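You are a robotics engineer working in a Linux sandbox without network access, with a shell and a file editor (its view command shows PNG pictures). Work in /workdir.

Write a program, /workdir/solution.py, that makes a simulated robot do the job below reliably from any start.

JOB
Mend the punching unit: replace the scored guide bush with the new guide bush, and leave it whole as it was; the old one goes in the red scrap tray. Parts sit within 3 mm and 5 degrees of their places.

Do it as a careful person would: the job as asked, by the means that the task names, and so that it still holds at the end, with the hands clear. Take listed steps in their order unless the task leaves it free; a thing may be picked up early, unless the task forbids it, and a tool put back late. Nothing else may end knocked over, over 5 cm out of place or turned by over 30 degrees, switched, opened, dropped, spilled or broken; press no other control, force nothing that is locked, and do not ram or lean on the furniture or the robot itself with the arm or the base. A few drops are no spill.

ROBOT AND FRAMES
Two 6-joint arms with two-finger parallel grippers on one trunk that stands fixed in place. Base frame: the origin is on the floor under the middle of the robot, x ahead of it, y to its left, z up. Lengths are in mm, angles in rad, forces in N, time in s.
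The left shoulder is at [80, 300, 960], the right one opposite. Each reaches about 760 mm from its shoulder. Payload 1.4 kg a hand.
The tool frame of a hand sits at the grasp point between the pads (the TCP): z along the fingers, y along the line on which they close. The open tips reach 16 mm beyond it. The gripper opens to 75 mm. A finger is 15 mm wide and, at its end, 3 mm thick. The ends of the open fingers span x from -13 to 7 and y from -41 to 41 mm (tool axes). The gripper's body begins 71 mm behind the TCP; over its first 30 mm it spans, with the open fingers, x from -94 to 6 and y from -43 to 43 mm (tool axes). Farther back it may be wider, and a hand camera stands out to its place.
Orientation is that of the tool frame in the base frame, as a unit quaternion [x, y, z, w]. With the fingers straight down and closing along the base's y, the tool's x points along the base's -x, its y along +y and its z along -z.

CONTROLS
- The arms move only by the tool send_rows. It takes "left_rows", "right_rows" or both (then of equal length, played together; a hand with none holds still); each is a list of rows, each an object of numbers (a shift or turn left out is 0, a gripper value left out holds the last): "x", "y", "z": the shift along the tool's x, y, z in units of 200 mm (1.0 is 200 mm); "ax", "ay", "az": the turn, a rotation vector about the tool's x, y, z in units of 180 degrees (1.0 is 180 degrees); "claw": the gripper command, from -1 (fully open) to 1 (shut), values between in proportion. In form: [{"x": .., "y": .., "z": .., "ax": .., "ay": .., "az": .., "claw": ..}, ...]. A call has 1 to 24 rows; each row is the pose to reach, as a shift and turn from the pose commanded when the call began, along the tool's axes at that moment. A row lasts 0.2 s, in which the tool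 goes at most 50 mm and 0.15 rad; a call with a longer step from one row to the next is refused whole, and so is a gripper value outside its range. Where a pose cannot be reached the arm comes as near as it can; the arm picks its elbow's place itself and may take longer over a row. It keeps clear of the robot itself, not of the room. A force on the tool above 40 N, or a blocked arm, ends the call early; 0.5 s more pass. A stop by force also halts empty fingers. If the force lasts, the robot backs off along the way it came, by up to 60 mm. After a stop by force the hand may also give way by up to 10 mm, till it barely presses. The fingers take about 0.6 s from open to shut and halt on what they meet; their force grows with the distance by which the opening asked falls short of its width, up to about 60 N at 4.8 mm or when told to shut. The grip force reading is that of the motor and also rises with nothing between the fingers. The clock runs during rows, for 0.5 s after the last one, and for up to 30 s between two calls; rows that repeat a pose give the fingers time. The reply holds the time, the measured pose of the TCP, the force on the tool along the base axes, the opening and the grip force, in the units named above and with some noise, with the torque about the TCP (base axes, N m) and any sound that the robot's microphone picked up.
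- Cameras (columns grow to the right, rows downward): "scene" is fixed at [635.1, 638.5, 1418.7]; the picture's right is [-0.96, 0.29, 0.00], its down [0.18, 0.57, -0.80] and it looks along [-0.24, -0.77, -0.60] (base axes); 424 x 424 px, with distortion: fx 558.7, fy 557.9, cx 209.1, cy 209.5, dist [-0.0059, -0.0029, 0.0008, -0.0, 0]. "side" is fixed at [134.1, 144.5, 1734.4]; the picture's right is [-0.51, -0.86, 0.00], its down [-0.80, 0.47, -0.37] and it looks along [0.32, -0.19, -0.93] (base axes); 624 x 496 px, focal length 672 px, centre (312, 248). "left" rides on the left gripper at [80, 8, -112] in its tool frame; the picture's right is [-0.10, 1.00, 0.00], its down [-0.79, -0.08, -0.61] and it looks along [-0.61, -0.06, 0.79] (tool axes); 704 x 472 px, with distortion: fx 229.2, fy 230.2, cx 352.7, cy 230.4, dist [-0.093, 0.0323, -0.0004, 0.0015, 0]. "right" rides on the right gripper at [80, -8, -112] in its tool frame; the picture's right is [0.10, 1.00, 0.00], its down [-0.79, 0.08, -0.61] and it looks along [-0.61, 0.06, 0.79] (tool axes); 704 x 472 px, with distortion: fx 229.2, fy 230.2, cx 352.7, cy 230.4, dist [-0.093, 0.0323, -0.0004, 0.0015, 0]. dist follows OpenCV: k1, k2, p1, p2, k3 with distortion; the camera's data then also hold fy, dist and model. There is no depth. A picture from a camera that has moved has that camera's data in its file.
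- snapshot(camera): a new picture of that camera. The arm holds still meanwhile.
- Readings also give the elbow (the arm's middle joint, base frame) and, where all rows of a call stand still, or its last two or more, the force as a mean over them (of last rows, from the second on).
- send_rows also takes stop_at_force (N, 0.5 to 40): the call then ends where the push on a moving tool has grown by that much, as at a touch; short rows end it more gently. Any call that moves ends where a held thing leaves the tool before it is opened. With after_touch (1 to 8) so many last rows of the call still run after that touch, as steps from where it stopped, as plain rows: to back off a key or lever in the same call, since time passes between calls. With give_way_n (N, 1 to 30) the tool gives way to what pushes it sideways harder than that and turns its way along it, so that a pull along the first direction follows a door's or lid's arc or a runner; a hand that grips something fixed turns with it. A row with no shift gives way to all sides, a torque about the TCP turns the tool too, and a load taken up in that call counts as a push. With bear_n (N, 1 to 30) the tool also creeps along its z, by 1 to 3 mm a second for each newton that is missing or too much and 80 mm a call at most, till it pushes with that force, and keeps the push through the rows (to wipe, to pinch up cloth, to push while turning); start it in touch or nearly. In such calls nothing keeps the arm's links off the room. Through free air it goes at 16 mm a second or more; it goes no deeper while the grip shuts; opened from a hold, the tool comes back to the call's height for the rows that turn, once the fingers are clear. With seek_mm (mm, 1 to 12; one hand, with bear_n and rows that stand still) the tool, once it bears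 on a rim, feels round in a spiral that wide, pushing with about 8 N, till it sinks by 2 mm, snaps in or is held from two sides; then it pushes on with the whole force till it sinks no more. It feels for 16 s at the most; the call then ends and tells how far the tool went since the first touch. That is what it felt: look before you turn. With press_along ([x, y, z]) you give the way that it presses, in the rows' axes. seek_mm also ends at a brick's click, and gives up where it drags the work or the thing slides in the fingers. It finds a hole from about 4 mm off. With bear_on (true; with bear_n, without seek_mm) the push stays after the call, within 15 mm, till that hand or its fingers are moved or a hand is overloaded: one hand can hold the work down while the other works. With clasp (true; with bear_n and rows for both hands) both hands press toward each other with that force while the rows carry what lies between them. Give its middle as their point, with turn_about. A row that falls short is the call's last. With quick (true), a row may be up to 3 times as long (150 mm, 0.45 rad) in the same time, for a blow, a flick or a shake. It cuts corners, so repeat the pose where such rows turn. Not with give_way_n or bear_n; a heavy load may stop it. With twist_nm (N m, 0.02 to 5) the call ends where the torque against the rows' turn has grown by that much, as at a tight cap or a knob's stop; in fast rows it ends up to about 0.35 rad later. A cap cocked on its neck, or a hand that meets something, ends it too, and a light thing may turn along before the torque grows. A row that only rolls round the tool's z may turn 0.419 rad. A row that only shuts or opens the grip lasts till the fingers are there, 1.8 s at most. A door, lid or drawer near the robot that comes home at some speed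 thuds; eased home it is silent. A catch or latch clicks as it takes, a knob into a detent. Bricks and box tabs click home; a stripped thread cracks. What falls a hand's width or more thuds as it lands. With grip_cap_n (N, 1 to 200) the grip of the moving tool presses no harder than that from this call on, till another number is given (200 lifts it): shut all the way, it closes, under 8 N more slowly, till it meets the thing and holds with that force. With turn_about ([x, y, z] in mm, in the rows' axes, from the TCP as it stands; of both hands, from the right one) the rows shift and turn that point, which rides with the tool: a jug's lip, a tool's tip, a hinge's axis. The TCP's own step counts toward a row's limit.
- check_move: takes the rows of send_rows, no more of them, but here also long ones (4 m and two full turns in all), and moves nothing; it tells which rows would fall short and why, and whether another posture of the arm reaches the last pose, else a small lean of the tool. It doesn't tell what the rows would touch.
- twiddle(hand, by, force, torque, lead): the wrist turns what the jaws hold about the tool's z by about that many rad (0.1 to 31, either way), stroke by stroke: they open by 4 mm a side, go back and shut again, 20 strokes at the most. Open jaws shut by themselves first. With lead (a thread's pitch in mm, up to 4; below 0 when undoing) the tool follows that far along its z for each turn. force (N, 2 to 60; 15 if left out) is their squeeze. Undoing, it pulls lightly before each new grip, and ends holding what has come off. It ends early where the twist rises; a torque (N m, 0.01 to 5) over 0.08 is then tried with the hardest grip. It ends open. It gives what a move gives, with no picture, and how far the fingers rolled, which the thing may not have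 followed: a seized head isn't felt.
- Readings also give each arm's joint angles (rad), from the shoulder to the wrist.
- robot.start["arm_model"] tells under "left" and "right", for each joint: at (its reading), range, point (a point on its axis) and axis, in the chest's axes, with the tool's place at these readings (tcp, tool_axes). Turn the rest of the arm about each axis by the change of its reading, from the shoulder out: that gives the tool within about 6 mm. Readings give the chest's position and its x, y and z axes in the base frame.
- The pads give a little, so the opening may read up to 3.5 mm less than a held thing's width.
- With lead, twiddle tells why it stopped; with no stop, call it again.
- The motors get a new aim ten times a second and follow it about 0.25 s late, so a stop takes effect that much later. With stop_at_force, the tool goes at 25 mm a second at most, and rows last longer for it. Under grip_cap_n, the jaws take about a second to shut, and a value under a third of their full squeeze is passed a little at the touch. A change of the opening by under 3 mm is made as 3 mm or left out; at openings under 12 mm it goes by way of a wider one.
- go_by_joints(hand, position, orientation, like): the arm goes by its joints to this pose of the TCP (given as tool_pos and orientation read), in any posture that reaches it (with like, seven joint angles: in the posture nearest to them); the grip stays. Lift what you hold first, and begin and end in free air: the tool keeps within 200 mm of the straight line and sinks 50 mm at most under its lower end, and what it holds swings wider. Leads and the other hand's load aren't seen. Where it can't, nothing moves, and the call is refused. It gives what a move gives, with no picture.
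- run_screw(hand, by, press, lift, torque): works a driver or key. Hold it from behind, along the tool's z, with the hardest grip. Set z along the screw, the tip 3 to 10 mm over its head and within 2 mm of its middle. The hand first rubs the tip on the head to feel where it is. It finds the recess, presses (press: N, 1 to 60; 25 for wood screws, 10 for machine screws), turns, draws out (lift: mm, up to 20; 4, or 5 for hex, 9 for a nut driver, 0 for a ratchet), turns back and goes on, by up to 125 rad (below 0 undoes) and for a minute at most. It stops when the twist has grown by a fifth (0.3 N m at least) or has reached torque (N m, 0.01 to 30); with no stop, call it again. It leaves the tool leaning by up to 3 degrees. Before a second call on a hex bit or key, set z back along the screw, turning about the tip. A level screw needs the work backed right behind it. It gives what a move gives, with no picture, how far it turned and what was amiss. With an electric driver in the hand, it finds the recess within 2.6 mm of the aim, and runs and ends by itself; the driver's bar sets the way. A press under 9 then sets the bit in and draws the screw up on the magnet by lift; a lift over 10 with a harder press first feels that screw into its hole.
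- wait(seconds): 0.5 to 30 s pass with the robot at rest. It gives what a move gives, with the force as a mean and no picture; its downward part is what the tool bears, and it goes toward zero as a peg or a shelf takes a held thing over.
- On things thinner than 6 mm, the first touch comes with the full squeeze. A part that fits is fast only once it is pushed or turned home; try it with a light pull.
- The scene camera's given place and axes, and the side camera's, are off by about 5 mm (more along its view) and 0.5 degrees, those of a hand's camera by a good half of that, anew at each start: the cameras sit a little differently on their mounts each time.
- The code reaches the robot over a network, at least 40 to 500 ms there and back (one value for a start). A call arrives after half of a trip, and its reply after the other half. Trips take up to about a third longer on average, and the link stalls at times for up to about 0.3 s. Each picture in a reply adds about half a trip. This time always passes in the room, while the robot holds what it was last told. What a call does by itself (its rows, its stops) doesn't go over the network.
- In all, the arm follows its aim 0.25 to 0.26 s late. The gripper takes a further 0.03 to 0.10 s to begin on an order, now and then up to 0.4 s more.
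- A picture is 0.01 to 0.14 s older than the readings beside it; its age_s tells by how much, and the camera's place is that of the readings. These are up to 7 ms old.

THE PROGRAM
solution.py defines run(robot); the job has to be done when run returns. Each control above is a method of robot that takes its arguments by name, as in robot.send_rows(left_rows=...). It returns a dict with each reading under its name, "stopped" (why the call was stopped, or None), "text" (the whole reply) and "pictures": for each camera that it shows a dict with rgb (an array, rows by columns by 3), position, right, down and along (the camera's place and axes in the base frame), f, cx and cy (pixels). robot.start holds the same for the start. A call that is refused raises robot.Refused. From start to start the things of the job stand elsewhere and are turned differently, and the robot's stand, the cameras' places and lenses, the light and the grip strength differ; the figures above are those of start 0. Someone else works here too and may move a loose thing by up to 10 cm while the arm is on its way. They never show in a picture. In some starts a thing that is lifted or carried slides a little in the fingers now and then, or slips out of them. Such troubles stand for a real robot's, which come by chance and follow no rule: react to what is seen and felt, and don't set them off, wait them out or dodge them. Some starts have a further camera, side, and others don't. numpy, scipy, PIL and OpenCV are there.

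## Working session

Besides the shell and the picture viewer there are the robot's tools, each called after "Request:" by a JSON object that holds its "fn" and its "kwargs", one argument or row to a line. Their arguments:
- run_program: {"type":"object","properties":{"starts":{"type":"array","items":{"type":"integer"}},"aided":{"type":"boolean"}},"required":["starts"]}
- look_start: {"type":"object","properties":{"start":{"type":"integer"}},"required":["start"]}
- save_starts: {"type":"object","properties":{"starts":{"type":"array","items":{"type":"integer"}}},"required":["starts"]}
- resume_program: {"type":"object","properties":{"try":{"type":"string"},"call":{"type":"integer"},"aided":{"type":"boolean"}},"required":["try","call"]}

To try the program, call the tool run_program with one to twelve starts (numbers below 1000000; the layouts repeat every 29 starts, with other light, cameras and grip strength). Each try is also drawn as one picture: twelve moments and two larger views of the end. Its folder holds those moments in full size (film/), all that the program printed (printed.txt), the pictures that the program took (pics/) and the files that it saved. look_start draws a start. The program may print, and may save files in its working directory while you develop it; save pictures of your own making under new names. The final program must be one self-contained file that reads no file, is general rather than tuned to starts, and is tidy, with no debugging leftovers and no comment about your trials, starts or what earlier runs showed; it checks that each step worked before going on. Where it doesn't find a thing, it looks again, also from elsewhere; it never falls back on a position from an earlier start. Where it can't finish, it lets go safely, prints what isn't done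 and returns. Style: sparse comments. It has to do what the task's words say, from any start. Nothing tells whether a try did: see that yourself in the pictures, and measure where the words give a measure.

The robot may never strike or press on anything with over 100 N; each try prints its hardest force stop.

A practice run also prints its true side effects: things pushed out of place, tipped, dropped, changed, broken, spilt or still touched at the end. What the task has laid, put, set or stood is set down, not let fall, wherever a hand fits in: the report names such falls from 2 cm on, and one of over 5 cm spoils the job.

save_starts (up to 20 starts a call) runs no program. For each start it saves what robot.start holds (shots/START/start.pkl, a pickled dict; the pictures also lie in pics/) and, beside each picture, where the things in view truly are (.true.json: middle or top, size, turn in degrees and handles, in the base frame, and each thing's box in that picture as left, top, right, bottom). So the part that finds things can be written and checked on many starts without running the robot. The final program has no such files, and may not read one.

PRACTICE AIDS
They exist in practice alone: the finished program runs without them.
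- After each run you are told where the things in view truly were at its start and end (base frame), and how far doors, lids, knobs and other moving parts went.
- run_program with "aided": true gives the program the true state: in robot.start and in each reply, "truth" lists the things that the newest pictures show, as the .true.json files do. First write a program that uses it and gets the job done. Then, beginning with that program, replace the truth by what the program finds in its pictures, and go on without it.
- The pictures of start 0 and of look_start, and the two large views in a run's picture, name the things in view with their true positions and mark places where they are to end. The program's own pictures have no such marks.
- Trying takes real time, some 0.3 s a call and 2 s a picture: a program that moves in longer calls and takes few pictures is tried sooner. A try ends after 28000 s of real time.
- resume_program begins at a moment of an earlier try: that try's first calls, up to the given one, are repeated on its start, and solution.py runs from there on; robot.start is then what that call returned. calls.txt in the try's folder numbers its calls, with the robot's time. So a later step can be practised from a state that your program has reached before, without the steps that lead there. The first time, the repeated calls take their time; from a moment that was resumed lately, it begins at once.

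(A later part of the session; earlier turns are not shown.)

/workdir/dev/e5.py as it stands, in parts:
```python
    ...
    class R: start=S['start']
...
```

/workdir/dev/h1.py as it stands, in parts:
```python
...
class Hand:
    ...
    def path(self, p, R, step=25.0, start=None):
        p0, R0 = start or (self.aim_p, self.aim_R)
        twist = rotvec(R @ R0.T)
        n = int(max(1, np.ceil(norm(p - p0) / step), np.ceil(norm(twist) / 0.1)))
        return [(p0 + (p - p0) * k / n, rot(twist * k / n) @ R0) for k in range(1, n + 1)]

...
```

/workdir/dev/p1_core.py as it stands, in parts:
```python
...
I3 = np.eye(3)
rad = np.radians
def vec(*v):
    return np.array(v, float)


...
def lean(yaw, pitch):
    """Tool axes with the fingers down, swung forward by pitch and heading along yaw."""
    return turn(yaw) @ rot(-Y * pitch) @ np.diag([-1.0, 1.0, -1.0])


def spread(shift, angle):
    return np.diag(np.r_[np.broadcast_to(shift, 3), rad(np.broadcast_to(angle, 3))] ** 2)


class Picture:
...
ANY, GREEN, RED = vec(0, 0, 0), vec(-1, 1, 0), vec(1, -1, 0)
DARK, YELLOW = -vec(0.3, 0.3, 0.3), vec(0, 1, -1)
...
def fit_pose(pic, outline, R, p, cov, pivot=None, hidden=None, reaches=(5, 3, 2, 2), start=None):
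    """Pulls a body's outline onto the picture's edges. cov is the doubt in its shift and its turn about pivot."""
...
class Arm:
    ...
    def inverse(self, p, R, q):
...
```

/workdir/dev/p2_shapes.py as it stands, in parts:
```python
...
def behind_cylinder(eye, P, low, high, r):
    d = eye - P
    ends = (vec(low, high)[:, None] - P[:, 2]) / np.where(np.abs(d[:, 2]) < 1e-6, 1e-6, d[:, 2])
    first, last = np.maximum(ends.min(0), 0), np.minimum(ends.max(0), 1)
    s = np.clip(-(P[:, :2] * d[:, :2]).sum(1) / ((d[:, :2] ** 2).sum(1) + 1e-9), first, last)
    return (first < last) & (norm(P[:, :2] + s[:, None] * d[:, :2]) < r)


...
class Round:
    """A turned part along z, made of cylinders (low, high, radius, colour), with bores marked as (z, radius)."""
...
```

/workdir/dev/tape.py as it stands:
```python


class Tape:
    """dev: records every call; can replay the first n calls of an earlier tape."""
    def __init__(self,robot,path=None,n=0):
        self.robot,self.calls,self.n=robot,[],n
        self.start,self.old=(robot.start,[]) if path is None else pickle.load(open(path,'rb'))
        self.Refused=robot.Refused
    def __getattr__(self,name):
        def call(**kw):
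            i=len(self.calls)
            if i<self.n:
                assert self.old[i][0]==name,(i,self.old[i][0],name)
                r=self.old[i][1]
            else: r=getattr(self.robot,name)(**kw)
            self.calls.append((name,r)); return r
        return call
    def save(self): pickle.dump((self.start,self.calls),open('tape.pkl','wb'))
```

```bash
cd /workdir && cat > dev/an16.py <<'E'
import sys,pickle
exec(open('/workdir/dev/p1_core.py').read()+open('/workdir/dev/p2_shapes.py').read())
np.set_printoptions(precision=1,suppress=True,linewidth=190,formatter={'float':lambda x:f'{x:5.1f}'})
L=pickle.load(open('/workdir/runs/007_start0/log.pkl','rb')); looks=[l for l in L if l[0]=='look']
PUNCH = Round([(0, 80, 4.95, ANY), (80, 90, 16.7, ANY), (90, 101.7, 10.85, DARK), (101.7, 103.7, 9.4, DARK)])
for i in list(range(6,28)):
    l=looks[i]; d=l[4]; pic=Picture(l[2]['pictures']['right']); pic.R,pic.t=d['R'],d['t']
    f=fit_pose(pic,frame_outline,I3,np.zeros(3),spread(3,1),vec(0,0,82),lambda P:behind_cylinder(pic.t,P,82,150,20),(3,2,2))
    pic.R,pic.t=f.R.T@pic.R,f.R.T@(pic.t-f.p); axes,tcp=f.R.T@d['axes'],f.R.T@(d['tcp']-f.p)
    T={t['name']:t for t in l[2]['truth']}; O=vec(483,-122.3,740)
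    hR,hp,_=(d['held'] or looks[7][4]['held']); R,p=axes@hR,tcp+axes@hp
    g=fit_pose(pic,PUNCH.outline,R,p,spread(3,3),tcp,lambda P:P[:,2]<(126 if i<13 else 30),(4,2,2))
    print(i,'pitch %.1f'%np.degrees(np.arccos(-axes[2,2])),'collar',g.p+g.R@vec(0,0,85),vec(*T['spring collar']['centre'])-O,'punch',g.p+g.R@vec(0,0,52),vec(*T['headed punch']['centre'])-O,'tilt',np.degrees(g.R[:2,2]),T['spring collar']['tilt'],T['headed punch']['tilt'],'inhand',axes.T@(g.p+g.R@vec(0,0,85)-tcp),np.degrees(axes.T@g.R[:,2])[:2],'%.2f'%g.share)
E
python3 dev/an16.py
```

```text
6 pitch 21.0 collar [  0.4   0.1 130.7] [  0.0   0.3 131.0] punch [  0.3   0.2  97.7] [  0.0   0.3  98.0] tilt [  0.3  -0.1] 0 0 inhand [  2.5   0.3  14.7] [-20.7  -0.2] 0.86
7 pitch 21.0 collar [  0.6   0.3 130.7] [  0.0   0.3 131.0] punch [  0.7   0.3  97.7] [  0.0   0.3  98.0] tilt [ -0.1   0.0] 0 0 inhand [  2.4   0.2  14.9] [-20.4  -0.0] 0.87
8 pitch 20.9 collar [  0.0  -0.0 131.0] [  0.0   0.3 131.0] punch [ -0.1  -0.3  98.0] [  0.0   0.3  98.0] tilt [  0.3   0.4] 0 0 inhand [  2.8   0.1  14.4] [-20.8   0.2] 0.89
9 pitch 20.4 collar [ -1.4  -0.7 135.8] [ -1.0  -0.7 135.0] punch [ -1.6  -0.4 102.8] [  0.0   0.3 102.0] tilt [  0.2  -0.5] 0 1 inhand [  2.9   0.2  13.7] [-20.0  -0.6] 0.85
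10 pitch 20.0 collar [ -1.7  -0.8 144.3] [ -1.0  -0.7 144.0] punch [ -2.2  -0.5 111.3] [  0.0   0.3 111.0] tilt [  0.9  -0.5] 1 1 inhand [  3.1   0.2  13.6] [-20.2  -0.8] 0.85
11 pitch 19.5 collar [ -2.4  -1.6 158.4] [ -2.0  -0.7 158.0] punch [ -2.6  -1.6 125.4] [ -1.0  -0.7 126.0] tilt [  0.2  -0.0] 1 2 inhand [  3.1   0.0  13.4] [-19.3   0.0] 0.83
12 pitch 18.8 collar [ -4.2  -2.6 178.3] [ -4.0  -1.7 178.0] punch [ -3.6  -2.3 145.3] [ -2.0  -0.7 146.0] tilt [ -0.9  -0.4] 2 3 inhand [  3.1   0.0  13.0] [-17.5   0.2] 0.76
13 pitch 18.8 collar [ -4.4  -2.8 198.2] [ -4.0  -1.7 199.0] punch [ -6.2  -3.4 165.3] [ -4.0  -1.7 166.0] tilt [  3.1   1.1] 2 0 inhand [  3.5   0.1  13.6] [-21.6   0.1] 0.79
14 pitch 19.5 collar [ -4.5  -3.6 224.3] [ -4.0  -1.7 226.0] punch [ -6.5  -4.2 191.4] [ -5.0  -1.7 193.0] tilt [  3.4   1.0] 1 1 inhand [  3.6   0.1  13.9] [-22.4   0.0] 0.78
15 pitch 22.8 collar [  8.1 -91.4 211.9] [  7.0 -91.7 214.0] punch [  9.5 -90.9 178.9] [  8.0 -90.7 181.0] tilt [ -2.5  -0.9] 2 2 inhand [  2.7   0.2  14.6] [-19.7  -0.1] 0.87
16 pitch 20.3 collar [  5.9 -94.2 122.3] [  6.0 -94.7 123.0] punch [  6.0 -94.1  89.3] [  5.0 -94.7  90.0] tilt [ -0.1  -0.1] 0 0 inhand [  2.9   0.2  14.4] [-19.8  -0.2] 0.87
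17 pitch 20.8 collar [  8.9 -94.4 120.5] [  8.0 -94.7 121.0] punch [  9.4 -94.1  87.5] [  8.0 -94.7  88.0] tilt [ -1.0  -0.5] 0 0 inhand [  2.7   0.2  14.5] [-19.3  -0.3] 0.88
18 pitch 21.1 collar [ 12.2 -93.5 123.3] [ 11.0 -94.7 125.0] punch [ 12.8 -93.2  90.4] [ 11.0 -94.7  92.0] tilt [ -1.0  -0.4] 0 0 inhand [  2.7   0.2  14.6] [-19.6  -0.2] 0.86
19 pitch 21.1 collar [ 11.9 -93.4 122.8] [ 11.0 -93.7 124.0] punch [ 12.5 -93.1  89.8] [ 11.0 -93.7  91.0] tilt [ -1.1  -0.5] 0 0 inhand [  2.6   0.2  14.7] [-19.6  -0.3] 0.87
20 pitch 21.2 collar [ 11.2 -92.0 121.5] [ 10.0 -92.7 123.0] punch [ 11.9 -91.5  88.5] [ 10.0 -92.7  90.0] tilt [ -1.1  -0.8] 1 1 inhand [  2.5   0.2  14.9] [-19.5  -0.3] 0.89
21 pitch 21.4 collar [ 11.8 -91.9 120.5] [ 11.0 -92.7 122.0] punch [ 12.5 -91.5  87.6] [ 11.0 -92.7  89.0] tilt [ -1.2  -0.7] 1 1 inhand [  2.5   0.2  14.9] [-19.6  -0.3] 0.87
22 pitch 22.0 collar [ 13.3 -91.7 119.0] [ 13.0 -92.7 120.0] punch [ 14.3 -91.2  86.1] [ 13.0 -91.7  87.0] tilt [ -1.8  -0.8] 1 1 inhand [  2.6   0.2  14.9] [-19.6  -0.2] 0.88
23 pitch 22.1 collar [ 12.8 -91.8 115.9] [ 12.0 -92.7 116.0] punch [ 14.0 -91.3  82.9] [ 13.0 -91.7  83.0] tilt [ -2.1  -0.8] 1 1 inhand [  2.6   0.2  14.6] [-19.5  -0.2] 0.88
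24 pitch 22.4 collar [ 13.0 -91.8 112.6] [ 13.0 -92.7 113.0] punch [ 13.9 -91.5  79.6] [ 14.0 -91.7  80.0] tilt [ -1.4  -0.6] 2 2 inhand [  2.9   0.2  14.4] [-20.4  -0.0] 0.89
25 pitch 22.2 collar [ 12.7 -91.6 102.4] [ 12.0 -92.7 103.0] punch [ 13.5 -91.3  69.4] [ 13.0 -91.7  70.0] tilt [ -1.5  -0.7] 2 2 inhand [  2.9   0.2  14.6] [-20.2  -0.2] 0.85
26 pitch 22.2 collar [ 13.2 -91.6  92.1] [ 13.0 -92.7  93.0] punch [ 14.2 -91.2  59.1] [ 13.0 -91.7  60.0] tilt [ -1.7  -0.6] 2 2 inhand [  2.6   0.2  14.9] [-20.1  -0.1] 0.87
27 pitch 22.6 collar [ 15.8 -91.3  85.2] [ 16.0 -91.7  86.0] punch [ 16.1 -91.1  52.3] [ 15.0 -91.7  58.0] tilt [ -0.4  -0.3] 2 0 inhand [  2.8   0.2  14.8] [-21.6  -0.1] 0.59
```

```bash
cd /workdir && ls dev runs
sed -n 60,175p dev/p1_core.py
```

```text
dev:
an1.py
an10.py
an11.py
an12.py
an13.py
an14.py
an15.py
an16.py
an2.py
an3.py
an4.py
an5.py
an6.py
an7.py
an8.py
an9.py
base.py
e1.py
e2.py
e3.py
e4.py
e5.py
h0.py
h1.py
kin.py
p1_core.py
p2_shapes.py
sheet.py
sheet2.py
show.py
state136.pkl
tape.py
v1.py
v2.py
v3.py
vis0.py

runs:
003_start0
004_start0
005_start0
005_start1
005_start3
005_start7
006_start0
006_start7
007_start0
008_start0
        return np.clip(uv * self.f + self.c, -3000, 3000)

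    def rays(self, uv):
        K = np.array([[self.f[0], 0, self.c[0]], [0, self.f[1], self.c[1]], [0, 0, 1]])
        xy = cv2.undistortPoints(np.asarray(uv, float).reshape(-1, 1, 2), K, self.dist).reshape(-1, 2)
        return np.c_[xy, np.ones(len(xy))] @ self.R.T

    def on_level(self, uv, z):
        d = self.rays(uv)
        return self.t + d * ((z - self.t[2]) / np.minimum(d[:, 2], -1e-3))[:, None]

    def inside(self, uv, margin=5):
        h, w = self.img.shape[:2]
        return (uv[..., 0] > margin) & (uv[..., 0] < w - 1 - margin) & (uv[..., 1] > margin) & (uv[..., 1] < h - 1 - margin)


def sample(img, uv):
    flat = uv.reshape(-1, 2).astype(np.float32)
    grid = np.resize(flat, (len(flat) // 1024 + 1, 1024, 2))
    out = cv2.remap(img, grid, None, cv2.INTER_LINEAR, borderMode=cv2.BORDER_REPLICATE)
    return out.reshape((-1,) + img.shape[2:])[:len(flat)].reshape(uv.shape[:-1] + img.shape[2:])


# An outline has one row per point: place, tangent, way inward, colour gained inward, 1 for a thin line.
ANY, GREEN, RED = vec(0, 0, 0), vec(-1, 1, 0), vec(1, -1, 0)
DARK, YELLOW = -vec(0.3, 0.3, 0.3), vec(0, 1, -1)


def marks(P, T, D, colour, thin=0):
    cols = [np.broadcast_to(np.asarray(a, float), P.shape) for a in (P, T, D, colour)]
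    return np.hstack(cols + [np.full((len(P), 1), float(thin))])


def line(a, b, inward, colour, thin=0, step=3.0, trim=2.0):
    a, b = vec(*a), vec(*b)
    length = norm(b - a)
    s = np.linspace(trim, length - trim, max(2, int(length / step)))
    return marks(a + s[:, None] * unit(b - a), unit(b - a), inward, colour, thin)


def normals(pic, edges, R, p):
    P = edges[:, :3] @ R.T + p
    uv = pic.project(P)
    along = unit(pic.project(P + 0.2 * edges[:, 3:6] @ R.T) - uv)
    n = along[:, ::-1] * (1, -1)
    n *= np.sign((n * (pic.project(P + 0.2 * edges[:, 6:9] @ R.T) - uv)).sum(1))[:, None]
    return P, uv, n


def find_edges(pic, edges, uv, n, reach):
    """Offset along the normal, and weight, of the picture's edge that best suits each point."""
    s = np.arange(-reach - 1.5, reach + 1.6, 0.5)
    at = uv[:, None] + np.arange(s[0] - 2.5, s[-1] + 2.6, 0.5)[:, None] * n[:, None]
    side = (n[:, ::-1] * (1, -1))[:, None]
    row = sum(sample(pic.img, at + k * side) for k in (-1.2, 0, 1.2)) / 3
    colour = edges[:, None, 9:12]

    def response(row):
        step = row[:, 7:-3] + row[:, 6:-4] - row[:, 4:-6] - row[:, 3:-7]
        groove = row[:, 10:] + row[:, :-10] - 2 * row[:, 5:-5]
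        change = np.where(edges[:, 12, None, None] > 0, groove, step)
        return np.where(norm(colour) > 0, (change * colour).sum(2), 0.4 * norm(change))

    e = 3 * response(row) / (row[:, 7:-3].mean(2) + row[:, 3:-7].mean(2) + row.mean((1, 2))[:, None] + 30)
    peaks = e[:, 3:-3] * (e[:, 3:-3] >= e[:, 2:-4]) * (e[:, 3:-3] >= e[:, 4:-2])
    i, k = np.arange(len(uv)), (peaks * (1 - 0.5 * (s[3:-3] / reach) ** 2)).argmax(1)
    weight = np.clip(peaks[i, k] / 0.25, 0, 1) * (peaks[i, k] > 0.06)
    # Blur shifts an edge toward its dark side, except in linear light.
    e = response((row / 255) ** 2.2)
    k = k + 1 + e[i[:, None], k[:, None] + np.arange(1, 6)].argmax(1)
    a, b, c = e[i, k - 1], e[i, k], e[i, k + 1]
    return s[k] + 0.5 * np.clip((a - c) / (2 * np.minimum(a - 2 * b + c, -1e-9)), -0.5, 0.5), weight


def fit_pose(pic, outline, R, p, cov, pivot=None, hidden=None, reaches=(5, 3, 2, 2), start=None):
    """Pulls a body's outline onto the picture's edges. cov is the doubt in its shift and its turn about pivot."""
    pivot = p if pivot is None else pivot
    prior = np.linalg.inv(cov)
    x = np.zeros(6) if start is None else start.copy()

    def pose(x):
        Q = rot(x[3:])
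        return Q @ R, pivot + Q @ (p - pivot) + x[:3]

    info, share, count = prior, 0.0, 0
    for reach in reaches:
        R1, p1 = pose(x)
        edges = outline(R1.T @ (pic.t - p1))
        P, uv, n = normals(pic, edges, R1, p1)
        seen = pic.inside(uv) if hidden is None else pic.inside(uv) & ~hidden(P)
        if seen.sum() < 8:
            return Fit(*pose(x), x, cov, 0.0, 0)
        edges, uv, n = edges[seen], uv[seen], n[seen]
        offset, weight = find_edges(pic, edges, uv, n, reach)
        goal = uv + n * offset[:, None]

        def miss(x):
            R2, p2 = pose(x)
            return ((pic.project(edges[:, :3] @ R2.T + p2) - goal) * n).sum(1)

        for _ in range(3):
            r = miss(x)
            J = np.column_stack([(miss(x + h) - r) / h.sum() for h in np.diag([1e-2] * 3 + [1e-4] * 3)])
            w = weight / (1 + (r / max(0.5, reach / 4)) ** 2) / 0.7 ** 2
            info = J.T @ (J * w[:, None]) + prior
            x = x - np.linalg.solve(info, J.T @ (w * r) + prior @ x)
        good = (weight > 0) & (np.abs(miss(x)) < 0.9)
        share, count = good.mean(), int(good.sum())
    return Fit(*pose(x), x, np.linalg.inv(info), share, count)


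class Fit:
    def __init__(self, R, p, x, cov, share, count):
        self.R, self.p, self.x, self.cov, self.share, self.count = R, p, x, cov, share, count
```

```bash
cd /workdir && cat > dev/an17.py <<'E'
import sys,pickle; sys.path.insert(0,'/workdir/dev')
from p1_core import *
np.set_printoptions(precision=2,suppress=True,linewidth=190)
st=pickle.load(open(f'/workdir/shots/0/start.pkl','rb'))
A=Arm(st['arm_model']['right'],vec(*st['chest position']))
L=pickle.load(open(f'/workdir/runs/007_start0/log.pkl','rb'))
for l in L:
    if l[0]=='send' and 'out of reach' in l[2]['text']:
        r=l[2]; q0=vec(*r['right_joint angles'])[A.keep]; q,e=A.inverse(l[3],l[4],q0)
        print(l[3],'ik',q,round(e,1),'now',q0,r['right_tool_pos'],r['right_elbow'])
print(A.limits.T)
for z in (790,830,870,900,940,980,1030):
    row=[]
    for r in (200,250,300,400,450,500,530,560,590,620):
        ok=[p for p in range(-30,75,5) if (lambda qe:qe[1]<1 and (np.minimum(qe[0]-A.limits[:,0],A.limits[:,1]-qe[0])>.05).all())(A.inverse(vec(60+r,-300,z),lean(0,rad(p)),vec(0,.5,1.5,.5,1.57,0)))]
        row.append(f'r{r}:{ok[0]}..{ok[-1]}' if ok else f'r{r}:-')
    print(z,*row)
E
python3 dev/an17.py
```

```text
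[457.91  77.55 872.  ] ik [ 0.76  1.18  0.43  1.26  1.56 -0.  ] 18.2 now [ 0.73  1.21  0.34  1.31  1.57 -0.01] [458.8, 55.5, 875.0] [259.0, -121.9, 1053.0]
[466.94  79.88 818.93] ik [0.74 1.28 0.43 1.2  1.58 0.11] 23.4 now [0.73 1.21 0.37 1.3  1.57 0.  ] [457.6, 55.4, 868.6] [259.0, -121.9, 1053.0]
[467.76  80.15 839.12] ik [0.74 1.25 0.43 1.24 1.58 0.12] 29.4 now [0.73 1.21 0.38 1.29 1.57 0.  ] [456.6, 54.6, 864.9] [259.0, -121.9, 1053.0]
[464.52  72.76 845.93] ik [0.74 1.23 0.43 1.25 1.58 0.08] 21.3 now [0.73 1.23 0.34 1.32 1.57 0.01] [456.3, 56.6, 867.8] [260.2, -120.0, 1049.0]
[464.6   73.27 847.36] ik [0.74 1.23 0.43 1.25 1.58 0.09] 21.5 now [0.73 1.25 0.29 1.33 1.57 0.01] [456.9, 57.9, 867.5] [260.9, -118.9, 1043.0]
[464.79  73.76 847.13] ik [0.74 1.23 0.43 1.25 1.58 0.09] 21.6 now [0.73 1.26 0.28 1.34 1.57 0.02] [456.8, 58.1, 866.2] [261.9, -119.2, 1041.0]
[457.1   59.5  932.97] ik [0.73 1.06 0.43 1.34 1.57 0.02] 16.0 now [0.73 1.23 0.27 1.35 1.57 0.02] [457.3, 59.4, 882.7] [260.0, -120.1, 1048.0]
[[-2.58 -1.54  0.03 -1.54  0.03 -2.06]
 [ 3.02  2.06  3.05  1.54  3.11  2.06]]
790 r200:-30..30 r250:-30..40 r300:-30..55 r400:-15..70 r450:-5..70 r500:5..70 r530:10..70 r560:20..70 r590:25..70 r620:35..70
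830 r200:-30..40 r250:-30..45 r300:-30..60 r400:-15..70 r450:-5..70 r500:5..70 r530:15..70 r560:20..70 r590:30..70 r620:35..70
870 r200:-30..50 r250:-30..55 r300:-25..60 r400:-10..70 r450:0..70 r500:10..70 r530:15..70 r560:25..70 r590:30..70 r620:35..70
900 r200:-30..60 r250:-25..60 r300:-20..65 r400:-5..70 r450:5..70 r500:10..70 r530:20..70 r560:25..70 r590:30..70 r620:40..70
940 r200:-25..65 r250:-20..70 r300:-10..70 r400:0..70 r450:10..70 r500:15..70 r530:25..70 r560:30..70 r590:35..70 r620:40..70
980 r200:-10..70 r250:-10..70 r300:-5..70 r400:5..70 r450:15..70 r500:20..70 r530:25..70 r560:35..70 r590:40..70 r620:45..70
1030 r200:5..70 r250:5..70 r300:5..70 r400:15..70 r450:20..70 r500:30..70 r530:35..70 r560:40..70 r590:45..70 r620:50..70
```

```bash
cd /workdir; ls dev runs; wc -l dev/p1_core.py dev/p2_shapes.py dev/h1.py dev/e4.py dev/e5.py dev/tape.py dev/an15.py
```

```text
dev:
an1.py
an10.py
an11.py
an12.py
an13.py
an14.py
an15.py
an16.py
an17.py
an2.py
an3.py
an4.py
an5.py
an6.py
an7.py
an8.py
an9.py
base.py
e1.py
e2.py
e3.py
e4.py
e5.py
h0.py
h1.py
kin.py
p1_core.py
p2_shapes.py
sheet.py
sheet2.py
show.py
state136.pkl
tape.py
v1.py
v2.py
v3.py
vis0.py

runs:
003_start0
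004_start0
005_start0
005_start1
005_start3
005_start7
006_start0
006_start7
007_start0
008_start0
  242 dev/p1_core.py
   99 dev/p2_shapes.py
  177 dev/h1.py
   62 dev/e4.py
   29 dev/e5.py
   18 dev/tape.py
   27 dev/an15.py
  654 total
```

```bash
cd /workdir; cat dev/p1_core.py dev/p2_shapes.py
```

```text
import cv2
import numpy as np
from scipy.spatial.transform import Rotation

X, Y, Z = np.eye(3)
I3 = np.eye(3)
rad = np.radians


def vec(*v):
    return np.array(v, float)


def norm(v):
    return np.linalg.norm(v, axis=-1)


def unit(v):
    return v / (norm(v)[..., None] + 1e-12)


def rot(v):
    return cv2.Rodrigues(np.asarray(v, float))[0]


def rotvec(R):
    return Rotation.from_matrix(R).as_rotvec()


def turn(a):
    return rot(Z * a)


def lean(yaw, pitch):
    """Tool axes with the fingers down, swung forward by pitch and heading along yaw."""
    return turn(yaw) @ rot(-Y * pitch) @ np.diag([-1.0, 1.0, -1.0])


def spread(shift, angle):
    return np.diag(np.r_[np.broadcast_to(shift, 3), rad(np.broadcast_to(angle, 3))] ** 2)


class Picture:
    def __init__(self, pic):
        self.img = pic["rgb"].astype(np.float32)
        self.R = Rotation.from_matrix(np.column_stack([pic["right"], pic["down"], pic["along"]])).as_matrix()
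        self.t = np.array(pic["position"], float)
        self.f = vec(pic["f"], pic.get("fy", pic["f"]))
        self.c = vec(pic["cx"], pic["cy"])
        self.dist = np.array(pic.get("dist", np.zeros(5)), float)

    def project(self, P):
        Q = (P - self.t) @ self.R
        z = np.maximum(Q[..., 2], 1.0)
        x, y = Q[..., 0] / z, Q[..., 1] / z
        r = np.minimum(x * x + y * y, 9.0)
        k1, k2, p1, p2, k3 = self.dist
        g = 1 + r * (k1 + r * (k2 + r * k3))
        uv = np.stack([x * g + 2 * p1 * x * y + p2 * (r + 2 * x * x), y * g + p1 * (r + 2 * y * y) + 2 * p2 * x * y], -1)
        return np.clip(uv * self.f + self.c, -3000, 3000)

    def rays(self, uv):
        K = np.array([[self.f[0], 0, self.c[0]], [0, self.f[1], self.c[1]], [0, 0, 1]])
        xy = cv2.undistortPoints(np.asarray(uv, float).reshape(-1, 1, 2), K, self.dist).reshape(-1, 2)
        return np.c_[xy, np.ones(len(xy))] @ self.R.T

    def on_level(self, uv, z):
        d = self.rays(uv)
        return self.t + d * ((z - self.t[2]) / np.minimum(d[:, 2], -1e-3))[:, None]

    def inside(self, uv, margin=5):
        h, w = self.img.shape[:2]
        return (uv[..., 0] > margin) & (uv[..., 0] < w - 1 - margin) & (uv[..., 1] > margin) & (uv[..., 1] < h - 1 - margin)


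def sample(img, uv):
    flat = uv.reshape(-1, 2).astype(np.float32)
    grid = np.resize(flat, (len(flat) // 1024 + 1, 1024, 2))
    out = cv2.remap(img, grid, None, cv2.INTER_LINEAR, borderMode=cv2.BORDER_REPLICATE)
    return out.reshape((-1,) + img.shape[2:])[:len(flat)].reshape(uv.shape[:-1] + img.shape[2:])


# An outline has one row per point: place, tangent, way inward, colour gained inward, 1 for a thin line.
ANY, GREEN, RED = vec(0, 0, 0), vec(-1, 1, 0), vec(1, -1, 0)
DARK, YELLOW = -vec(0.3, 0.3, 0.3), vec(0, 1, -1)


def marks(P, T, D, colour, thin=0):
    cols = [np.broadcast_to(np.asarray(a, float), P.shape) for a in (P, T, D, colour)]
    return np.hstack(cols + [np.full((len(P), 1), float(thin))])


def line(a, b, inward, colour, thin=0, step=3.0, trim=2.0):
    a, b = vec(*a), vec(*b)
    length = norm(b - a)
    s = np.linspace(trim, length - trim, max(2, int(length / step)))
    return marks(a + s[:, None] * unit(b - a), unit(b - a), inward, colour, thin)


def normals(pic, edges, R, p):
    P = edges[:, :3] @ R.T + p
    uv = pic.project(P)
    along = unit(pic.project(P + 0.2 * edges[:, 3:6] @ R.T) - uv)
    n = along[:, ::-1] * (1, -1)
    n *= np.sign((n * (pic.project(P + 0.2 * edges[:, 6:9] @ R.T) - uv)).sum(1))[:, None]
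    return P, uv, n


def find_edges(pic, edges, uv, n, reach):
    """Offset along the normal, and weight, of the picture's edge that best suits each point."""
    s = np.arange(-reach - 1.5, reach + 1.6, 0.5)
    at = uv[:, None] + np.arange(s[0] - 2.5, s[-1] + 2.6, 0.5)[:, None] * n[:, None]
    side = (n[:, ::-1] * (1, -1))[:, None]
    row = sum(sample(pic.img, at + k * side) for k in (-1.2, 0, 1.2)) / 3
    colour = edges[:, None, 9:12]

    def response(row):
        step = row[:, 7:-3] + row[:, 6:-4] - row[:, 4:-6] - row[:, 3:-7]
        groove = row[:, 10:] + row[:, :-10] - 2 * row[:, 5:-5]
        change = np.where(edges[:, 12, None, None] > 0, groove, step)
        return np.where(norm(colour) > 0, (change * colour).sum(2), 0.4 * norm(change))

    e = 3 * response(row) / (row[:, 7:-3].mean(2) + row[:, 3:-7].mean(2) + row.mean((1, 2))[:, None] + 30)
    peaks = e[:, 3:-3] * (e[:, 3:-3] >= e[:, 2:-4]) * (e[:, 3:-3] >= e[:, 4:-2])
    i, k = np.arange(len(uv)), (peaks * (1 - 0.5 * (s[3:-3] / reach) ** 2)).argmax(1)
    weight = np.clip(peaks[i, k] / 0.25, 0, 1) * (peaks[i, k] > 0.06)
    # Blur shifts an edge toward its dark side, except in linear light.
    e = response((row / 255) ** 2.2)
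    k = k + 1 + e[i[:, None], k[:, None] + np.arange(1, 6)].argmax(1)
    a, b, c = e[i, k - 1], e[i, k], e[i, k + 1]
    return s[k] + 0.5 * np.clip((a - c) / (2 * np.minimum(a - 2 * b + c, -1e-9)), -0.5, 0.5), weight


def fit_pose(pic, outline, R, p, cov, pivot=None, hidden=None, reaches=(5, 3, 2, 2), start=None):
    """Pulls a body's outline onto the picture's edges. cov is the doubt in its shift and its turn about pivot."""
    pivot = p if pivot is None else pivot
    prior = np.linalg.inv(cov)
    x = np.zeros(6) if start is None else start.copy()

    def pose(x):
        Q = rot(x[3:])
        return Q @ R, pivot + Q @ (p - pivot) + x[:3]

    info, share, count = prior, 0.0, 0
    for reach in reaches:
        R1, p1 = pose(x)
        edges = outline(R1.T @ (pic.t - p1))
        P, uv, n = normals(pic, edges, R1, p1)
        seen = pic.inside(uv) if hidden is None else pic.inside(uv) & ~hidden(P)
        if seen.sum() < 8:
            return Fit(*pose(x), x, cov, 0.0, 0)
        edges, uv, n = edges[seen], uv[seen], n[seen]
        offset, weight = find_edges(pic, edges, uv, n, reach)
        goal = uv + n * offset[:, None]

        def miss(x):
            R2, p2 = pose(x)
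            return ((pic.project(edges[:, :3] @ R2.T + p2) - goal) * n).sum(1)

        for _ in range(3):
            r = miss(x)
            J = np.column_stack([(miss(x + h) - r) / h.sum() for h in np.diag([1e-2] * 3 + [1e-4] * 3)])
            w = weight / (1 + (r / max(0.5, reach / 4)) ** 2) / 0.7 ** 2
            info = J.T @ (J * w[:, None]) + prior
            x = x - np.linalg.solve(info, J.T @ (w * r) + prior @ x)
        good = (weight > 0) & (np.abs(miss(x)) < 0.9)
        share, count = good.mean(), int(good.sum())
    return Fit(*pose(x), x, np.linalg.inv(info), share, count)


class Fit:
    def __init__(self, R, p, x, cov, share, count):
        self.R, self.p, self.x, self.cov, self.share, self.count = R, p, x, cov, share, count


def sweep(pic, outline, spots, yaws=(0.0,), blur=1.0, hidden=None):
    """Scores the outline standing at each spot and yaw; yields (score, R, p), best first and well apart."""
    soft = cv2.GaussianBlur(np.log(pic.img + 12), (0, 0), blur)
    gx, gy = (cv2.Sobel(soft, -1, *d) * blur / 4 for d in ((1, 0), (0, 1)))
    spots = spots[pic.inside(pic.project(spots), -20)]
    scores = np.zeros((len(spots), len(yaws)))
    tiles = np.unique(np.floor(spots / 45), axis=0, return_inverse=True)[1].ravel()
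    for tile in np.unique(tiles):
        these = tiles == tile
        middle = spots[these].mean(0)
        for k, yaw in enumerate(yaws):
            edges = outline(turn(-yaw) @ (pic.t - middle))
            edges = edges[edges[:, 12] == 0]
            edges = edges[::len(edges) // 70 + 1]
            P, _, n = normals(pic, edges, turn(yaw), middle)
            uv = pic.project(P + (spots[these] - middle)[:, None])
            a, b = sample(gx, uv), sample(gy, uv)
            across, along = a * n[:, :1] + b * n[:, 1:], a * n[:, 1:] - b * n[:, :1]
            colour, u, v = edges[:, 9:12], (across ** 2).sum(2), (along ** 2).sum(2)
            gain = (across * colour).sum(2)
            score = np.where(norm(colour) > 0, gain / np.sqrt(gain ** 2 + (along * colour).sum(2) ** 2 + 0.05 ** 2),
                             (u - v) / (u + v + 0.07 ** 2))
            seen = pic.inside(uv, 2) if hidden is None else pic.inside(uv, 2) & ~hidden(P)
            scores[these, k] = (score * seen).sum(1) / np.maximum(seen.sum(1), 0.75 * len(edges))
    while scores.size and scores.max() > 0:
        i, k = np.unravel_index(scores.argmax(), scores.shape)
        yield scores[i, k], turn(yaws[k]), spots[i]
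        scores[np.ix_(norm(spots - spots[i]) < 20, np.cos(np.array(yaws) - yaws[k]) > 0.9)] = 0


def grid(centre, reach, step):
    x, y = (np.arange(-r, r + 0.1, step) for r in np.broadcast_to(reach, 2))
    return centre + np.stack(np.meshgrid(x, y, [0.0]), -1).reshape(-1, 3)


class Arm:
    def __init__(self, model, chest):
        keep = [i for i, a in enumerate(model["axis"]) if norm(vec(*a)) > 0.5]
        self.keep = keep
        self.q0 = vec(*model["at"])[keep]
        self.limits = np.array(model["range"])[keep]
        self.points = np.array(model["point"])[keep] + chest
        self.axes = unit(np.array(model["axis"])[keep])
        self.tcp = vec(*model["tcp"]) + chest
        self.R0 = Rotation.from_matrix(np.array(model["tool_axes"]).T).as_matrix()

    def forward(self, q):
        R, t, points, axes = I3, np.zeros(3), [], []
        for point, axis, a in zip(self.points, self.axes, q - self.q0):
            points.append(R @ point + t)
            axes.append(R @ axis)
            Q = rot(axis * a)
            t, R = t + R @ (point - Q @ point), R @ Q
        p = R @ self.tcp + t
        return p, R @ self.R0, np.vstack([np.cross(axes, p - np.array(points)).T, np.array(axes).T])

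    def inverse(self, p, R, q):
        scale = vec(1, 1, 1, 200, 200, 200)
        for _ in range(40):
            p1, R1, J = self.forward(q)
            e = np.r_[p - p1, rotvec(R @ R1.T)] * scale
            if norm(e) < 0.01:
                break
            J = J * scale[:, None]
            dq = np.linalg.solve(J.T @ J + 4 * np.eye(6), J.T @ e)
            q = np.clip(q + dq * min(1, 0.4 / np.abs(dq).max()), self.limits[:, 0], self.limits[:, 1])
        return q, norm(e)


def finger_outline(gap):
    out = []
    for s in (-1, 1):
        tip, end, corner, front, kink, heel = ((x, s * (gap / 2 + u), z) for x, u, z in (
            (6.4, 0, 13.8), (6.4, 2.5, 13.8), (-6.5, 0, 14.1), (-33.6, 0, -25), (6.5, 7.3, -12.7), (6.3, 22.1, -48)))
        out += [line(tip, end, -Z, DARK, step=0.8, trim=0.7), line(tip, corner, s * Y, DARK, step=4, trim=3),
                line(corner, front, s * Y, DARK), line(end, kink, -s * Y, DARK), line(kink, heel, -s * Y, DARK)]
    return np.vstack(out)


def circle(z, r, colour=ANY):
    a = np.linspace(0, 2 * np.pi, int(4 * r), endpoint=False)
    out = np.c_[np.cos(a), np.sin(a), 0 * a]
    return marks(r * out + z * Z, np.cross(Z, out), -out, colour)


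def behind_cylinder(eye, P, low, high, r):
    d = eye - P
    ends = (vec(low, high)[:, None] - P[:, 2]) / np.where(np.abs(d[:, 2]) < 1e-6, 1e-6, d[:, 2])
    first, last = np.maximum(ends.min(0), 0), np.minimum(ends.max(0), 1)
    s = np.clip(-(P[:, :2] * d[:, :2]).sum(1) / ((d[:, :2] ** 2).sum(1) + 1e-9), first, last)
    return (first < last) & (norm(P[:, :2] + s[:, None] * d[:, :2]) < r)


def behind_box(eye, P, low, high):
    d = np.where(np.abs(eye - P) < 1e-6, 1e-6, eye - P)
    a, b = (low - P) / d, (high - P) / d
    return np.maximum(np.minimum(a, b).max(1), 0) < np.minimum(np.maximum(a, b).min(1), 1)


class Round:
    """A turned part along z, made of cylinders (low, high, radius, colour), with bores marked as (z, radius)."""

    def __init__(self, steps, bores=()):
        self.steps = steps
        self.low, self.high = min(s[0] for s in steps), max(s[1] for s in steps)
        self.rims = np.vstack([circle(z, r) for low, high, r, _ in steps for z in (low, high)[high - low < 3:]]
                              + [circle(z, r, DARK) for z, r in bores])

    def hides(self, eye, P, grow=-0.1):
        return np.any([behind_cylinder(eye, P, low - grow, high + grow, r + grow) for low, high, r, _ in self.steps], 0)

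    def outline(self, eye):
        out = [self.rims]
        for low, high, r, colour in self.steps:
            if high - low > 3 and norm(eye[:2]) > r:
                for s in (-1, 1):
                    way = turn(s * np.arccos(r / norm(eye[:2]))) @ unit(eye * (1, 1, 0))
                    out.append(line(r * way + low * Z, r * way + high * Z, -way, colour, step=1.8, trim=1.2))
        out = np.vstack(out)
        return out[~self.hides(eye, out[:, :3])]


# The unit's own frame is the world: origin on the bench under the punch, y from the nose to the back, z up.
TOP, NOSE, BACK, HALF = 82.0, -25.8, 136.8, 26.0


def frame_outline(eye):
    s = 1.0 if eye[0] > 0 else -1.0
    far, rim, face = -s * 24.9, s * 25.25, s * HALF
    out = [line((far, NOSE, TOP), (far, BACK, TOP), s * X, GREEN), line((rim, NOSE, 81.25), (rim, BACK, 81.25), Z, GREEN, 1)]
    if eye[1] < BACK:
        out.append(line((far, BACK, TOP), (-far, BACK, TOP), -Y, GREEN))
    if eye[1] > NOSE:
        out.append(line((far, NOSE, TOP), (-far, NOSE, TOP), Y, GREEN))
    if abs(eye[0]) > HALF + 15:
        out += [line((face, 135.5, 1), (face, 135.5, 80.5), -Y, GREEN), line((face, -24.4, 0.8), (face, 135.5, 0.8), Z, GREEN),
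                line((face, -24.5, 52), (face, -24.5, 80.5), Y, GREEN), line((face, -24.3, 1), (face, -24.3, 26), Y, GREEN),
                line((rim, NOSE, 27.7), (rim, 66, 27.7), Z, GREEN, 1)]
        if s < 0:
            out += [line((face, 66, 24), (face, 122, 24), -Z, -DARK), line((face, 66, 4.3), (face, 66, 24), Y, -DARK),
                    line((face, 121.9, 4.3), (face, 121.9, 24), -Y, -DARK)]
    return np.vstack(out)


def seek_frame(pic, hidden, reach=56):
    """Rough shift and turn of the frame's outline that best fits the green in the picture."""
    soft = cv2.GaussianBlur(pic.img, (0, 0), 1)
    green = np.clip((soft[..., 1] - soft[..., 0]) / (soft.sum(2) + 20) * 10, 0, 1)
    green = cv2.GaussianBlur(green, (0, 0), 2)
    edges = frame_outline(pic.t)
    edges = edges[(edges[:, 12] == 0) & (edges[:, 10] == 1) & ~hidden(edges[:, :3])]
    middle = vec(0, 55, 50)
    sight = unit(middle - pic.t)
    shifts = np.mgrid[-reach:reach + 1:2, -reach:reach + 1:2].reshape(2, -1).T
    found = []
    for roll in rad([-8, -4, 0, 4, 8]):
        for depth in (-24, -12, 0, 12, 24):
            R = rot(sight * roll)
            p = middle - R @ middle + sight * depth
            _, uv, n = normals(pic, edges, R, p)
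            at = uv + shifts[:, None]
            score = (sample(green, at + 3 * n) - sample(green, at - 3 * n)).mean(1)
            centre = pic.project(middle) + shifts[score.argmax()]
            swing = rot(np.cross(sight, unit(pic.rays(centre)[0])))
            found.append((score.max(), swing @ R, pic.t + swing @ (p - pic.t)))
    return [f[1:] for f in sorted(found, key=lambda f: -f[0])[:4]]
```

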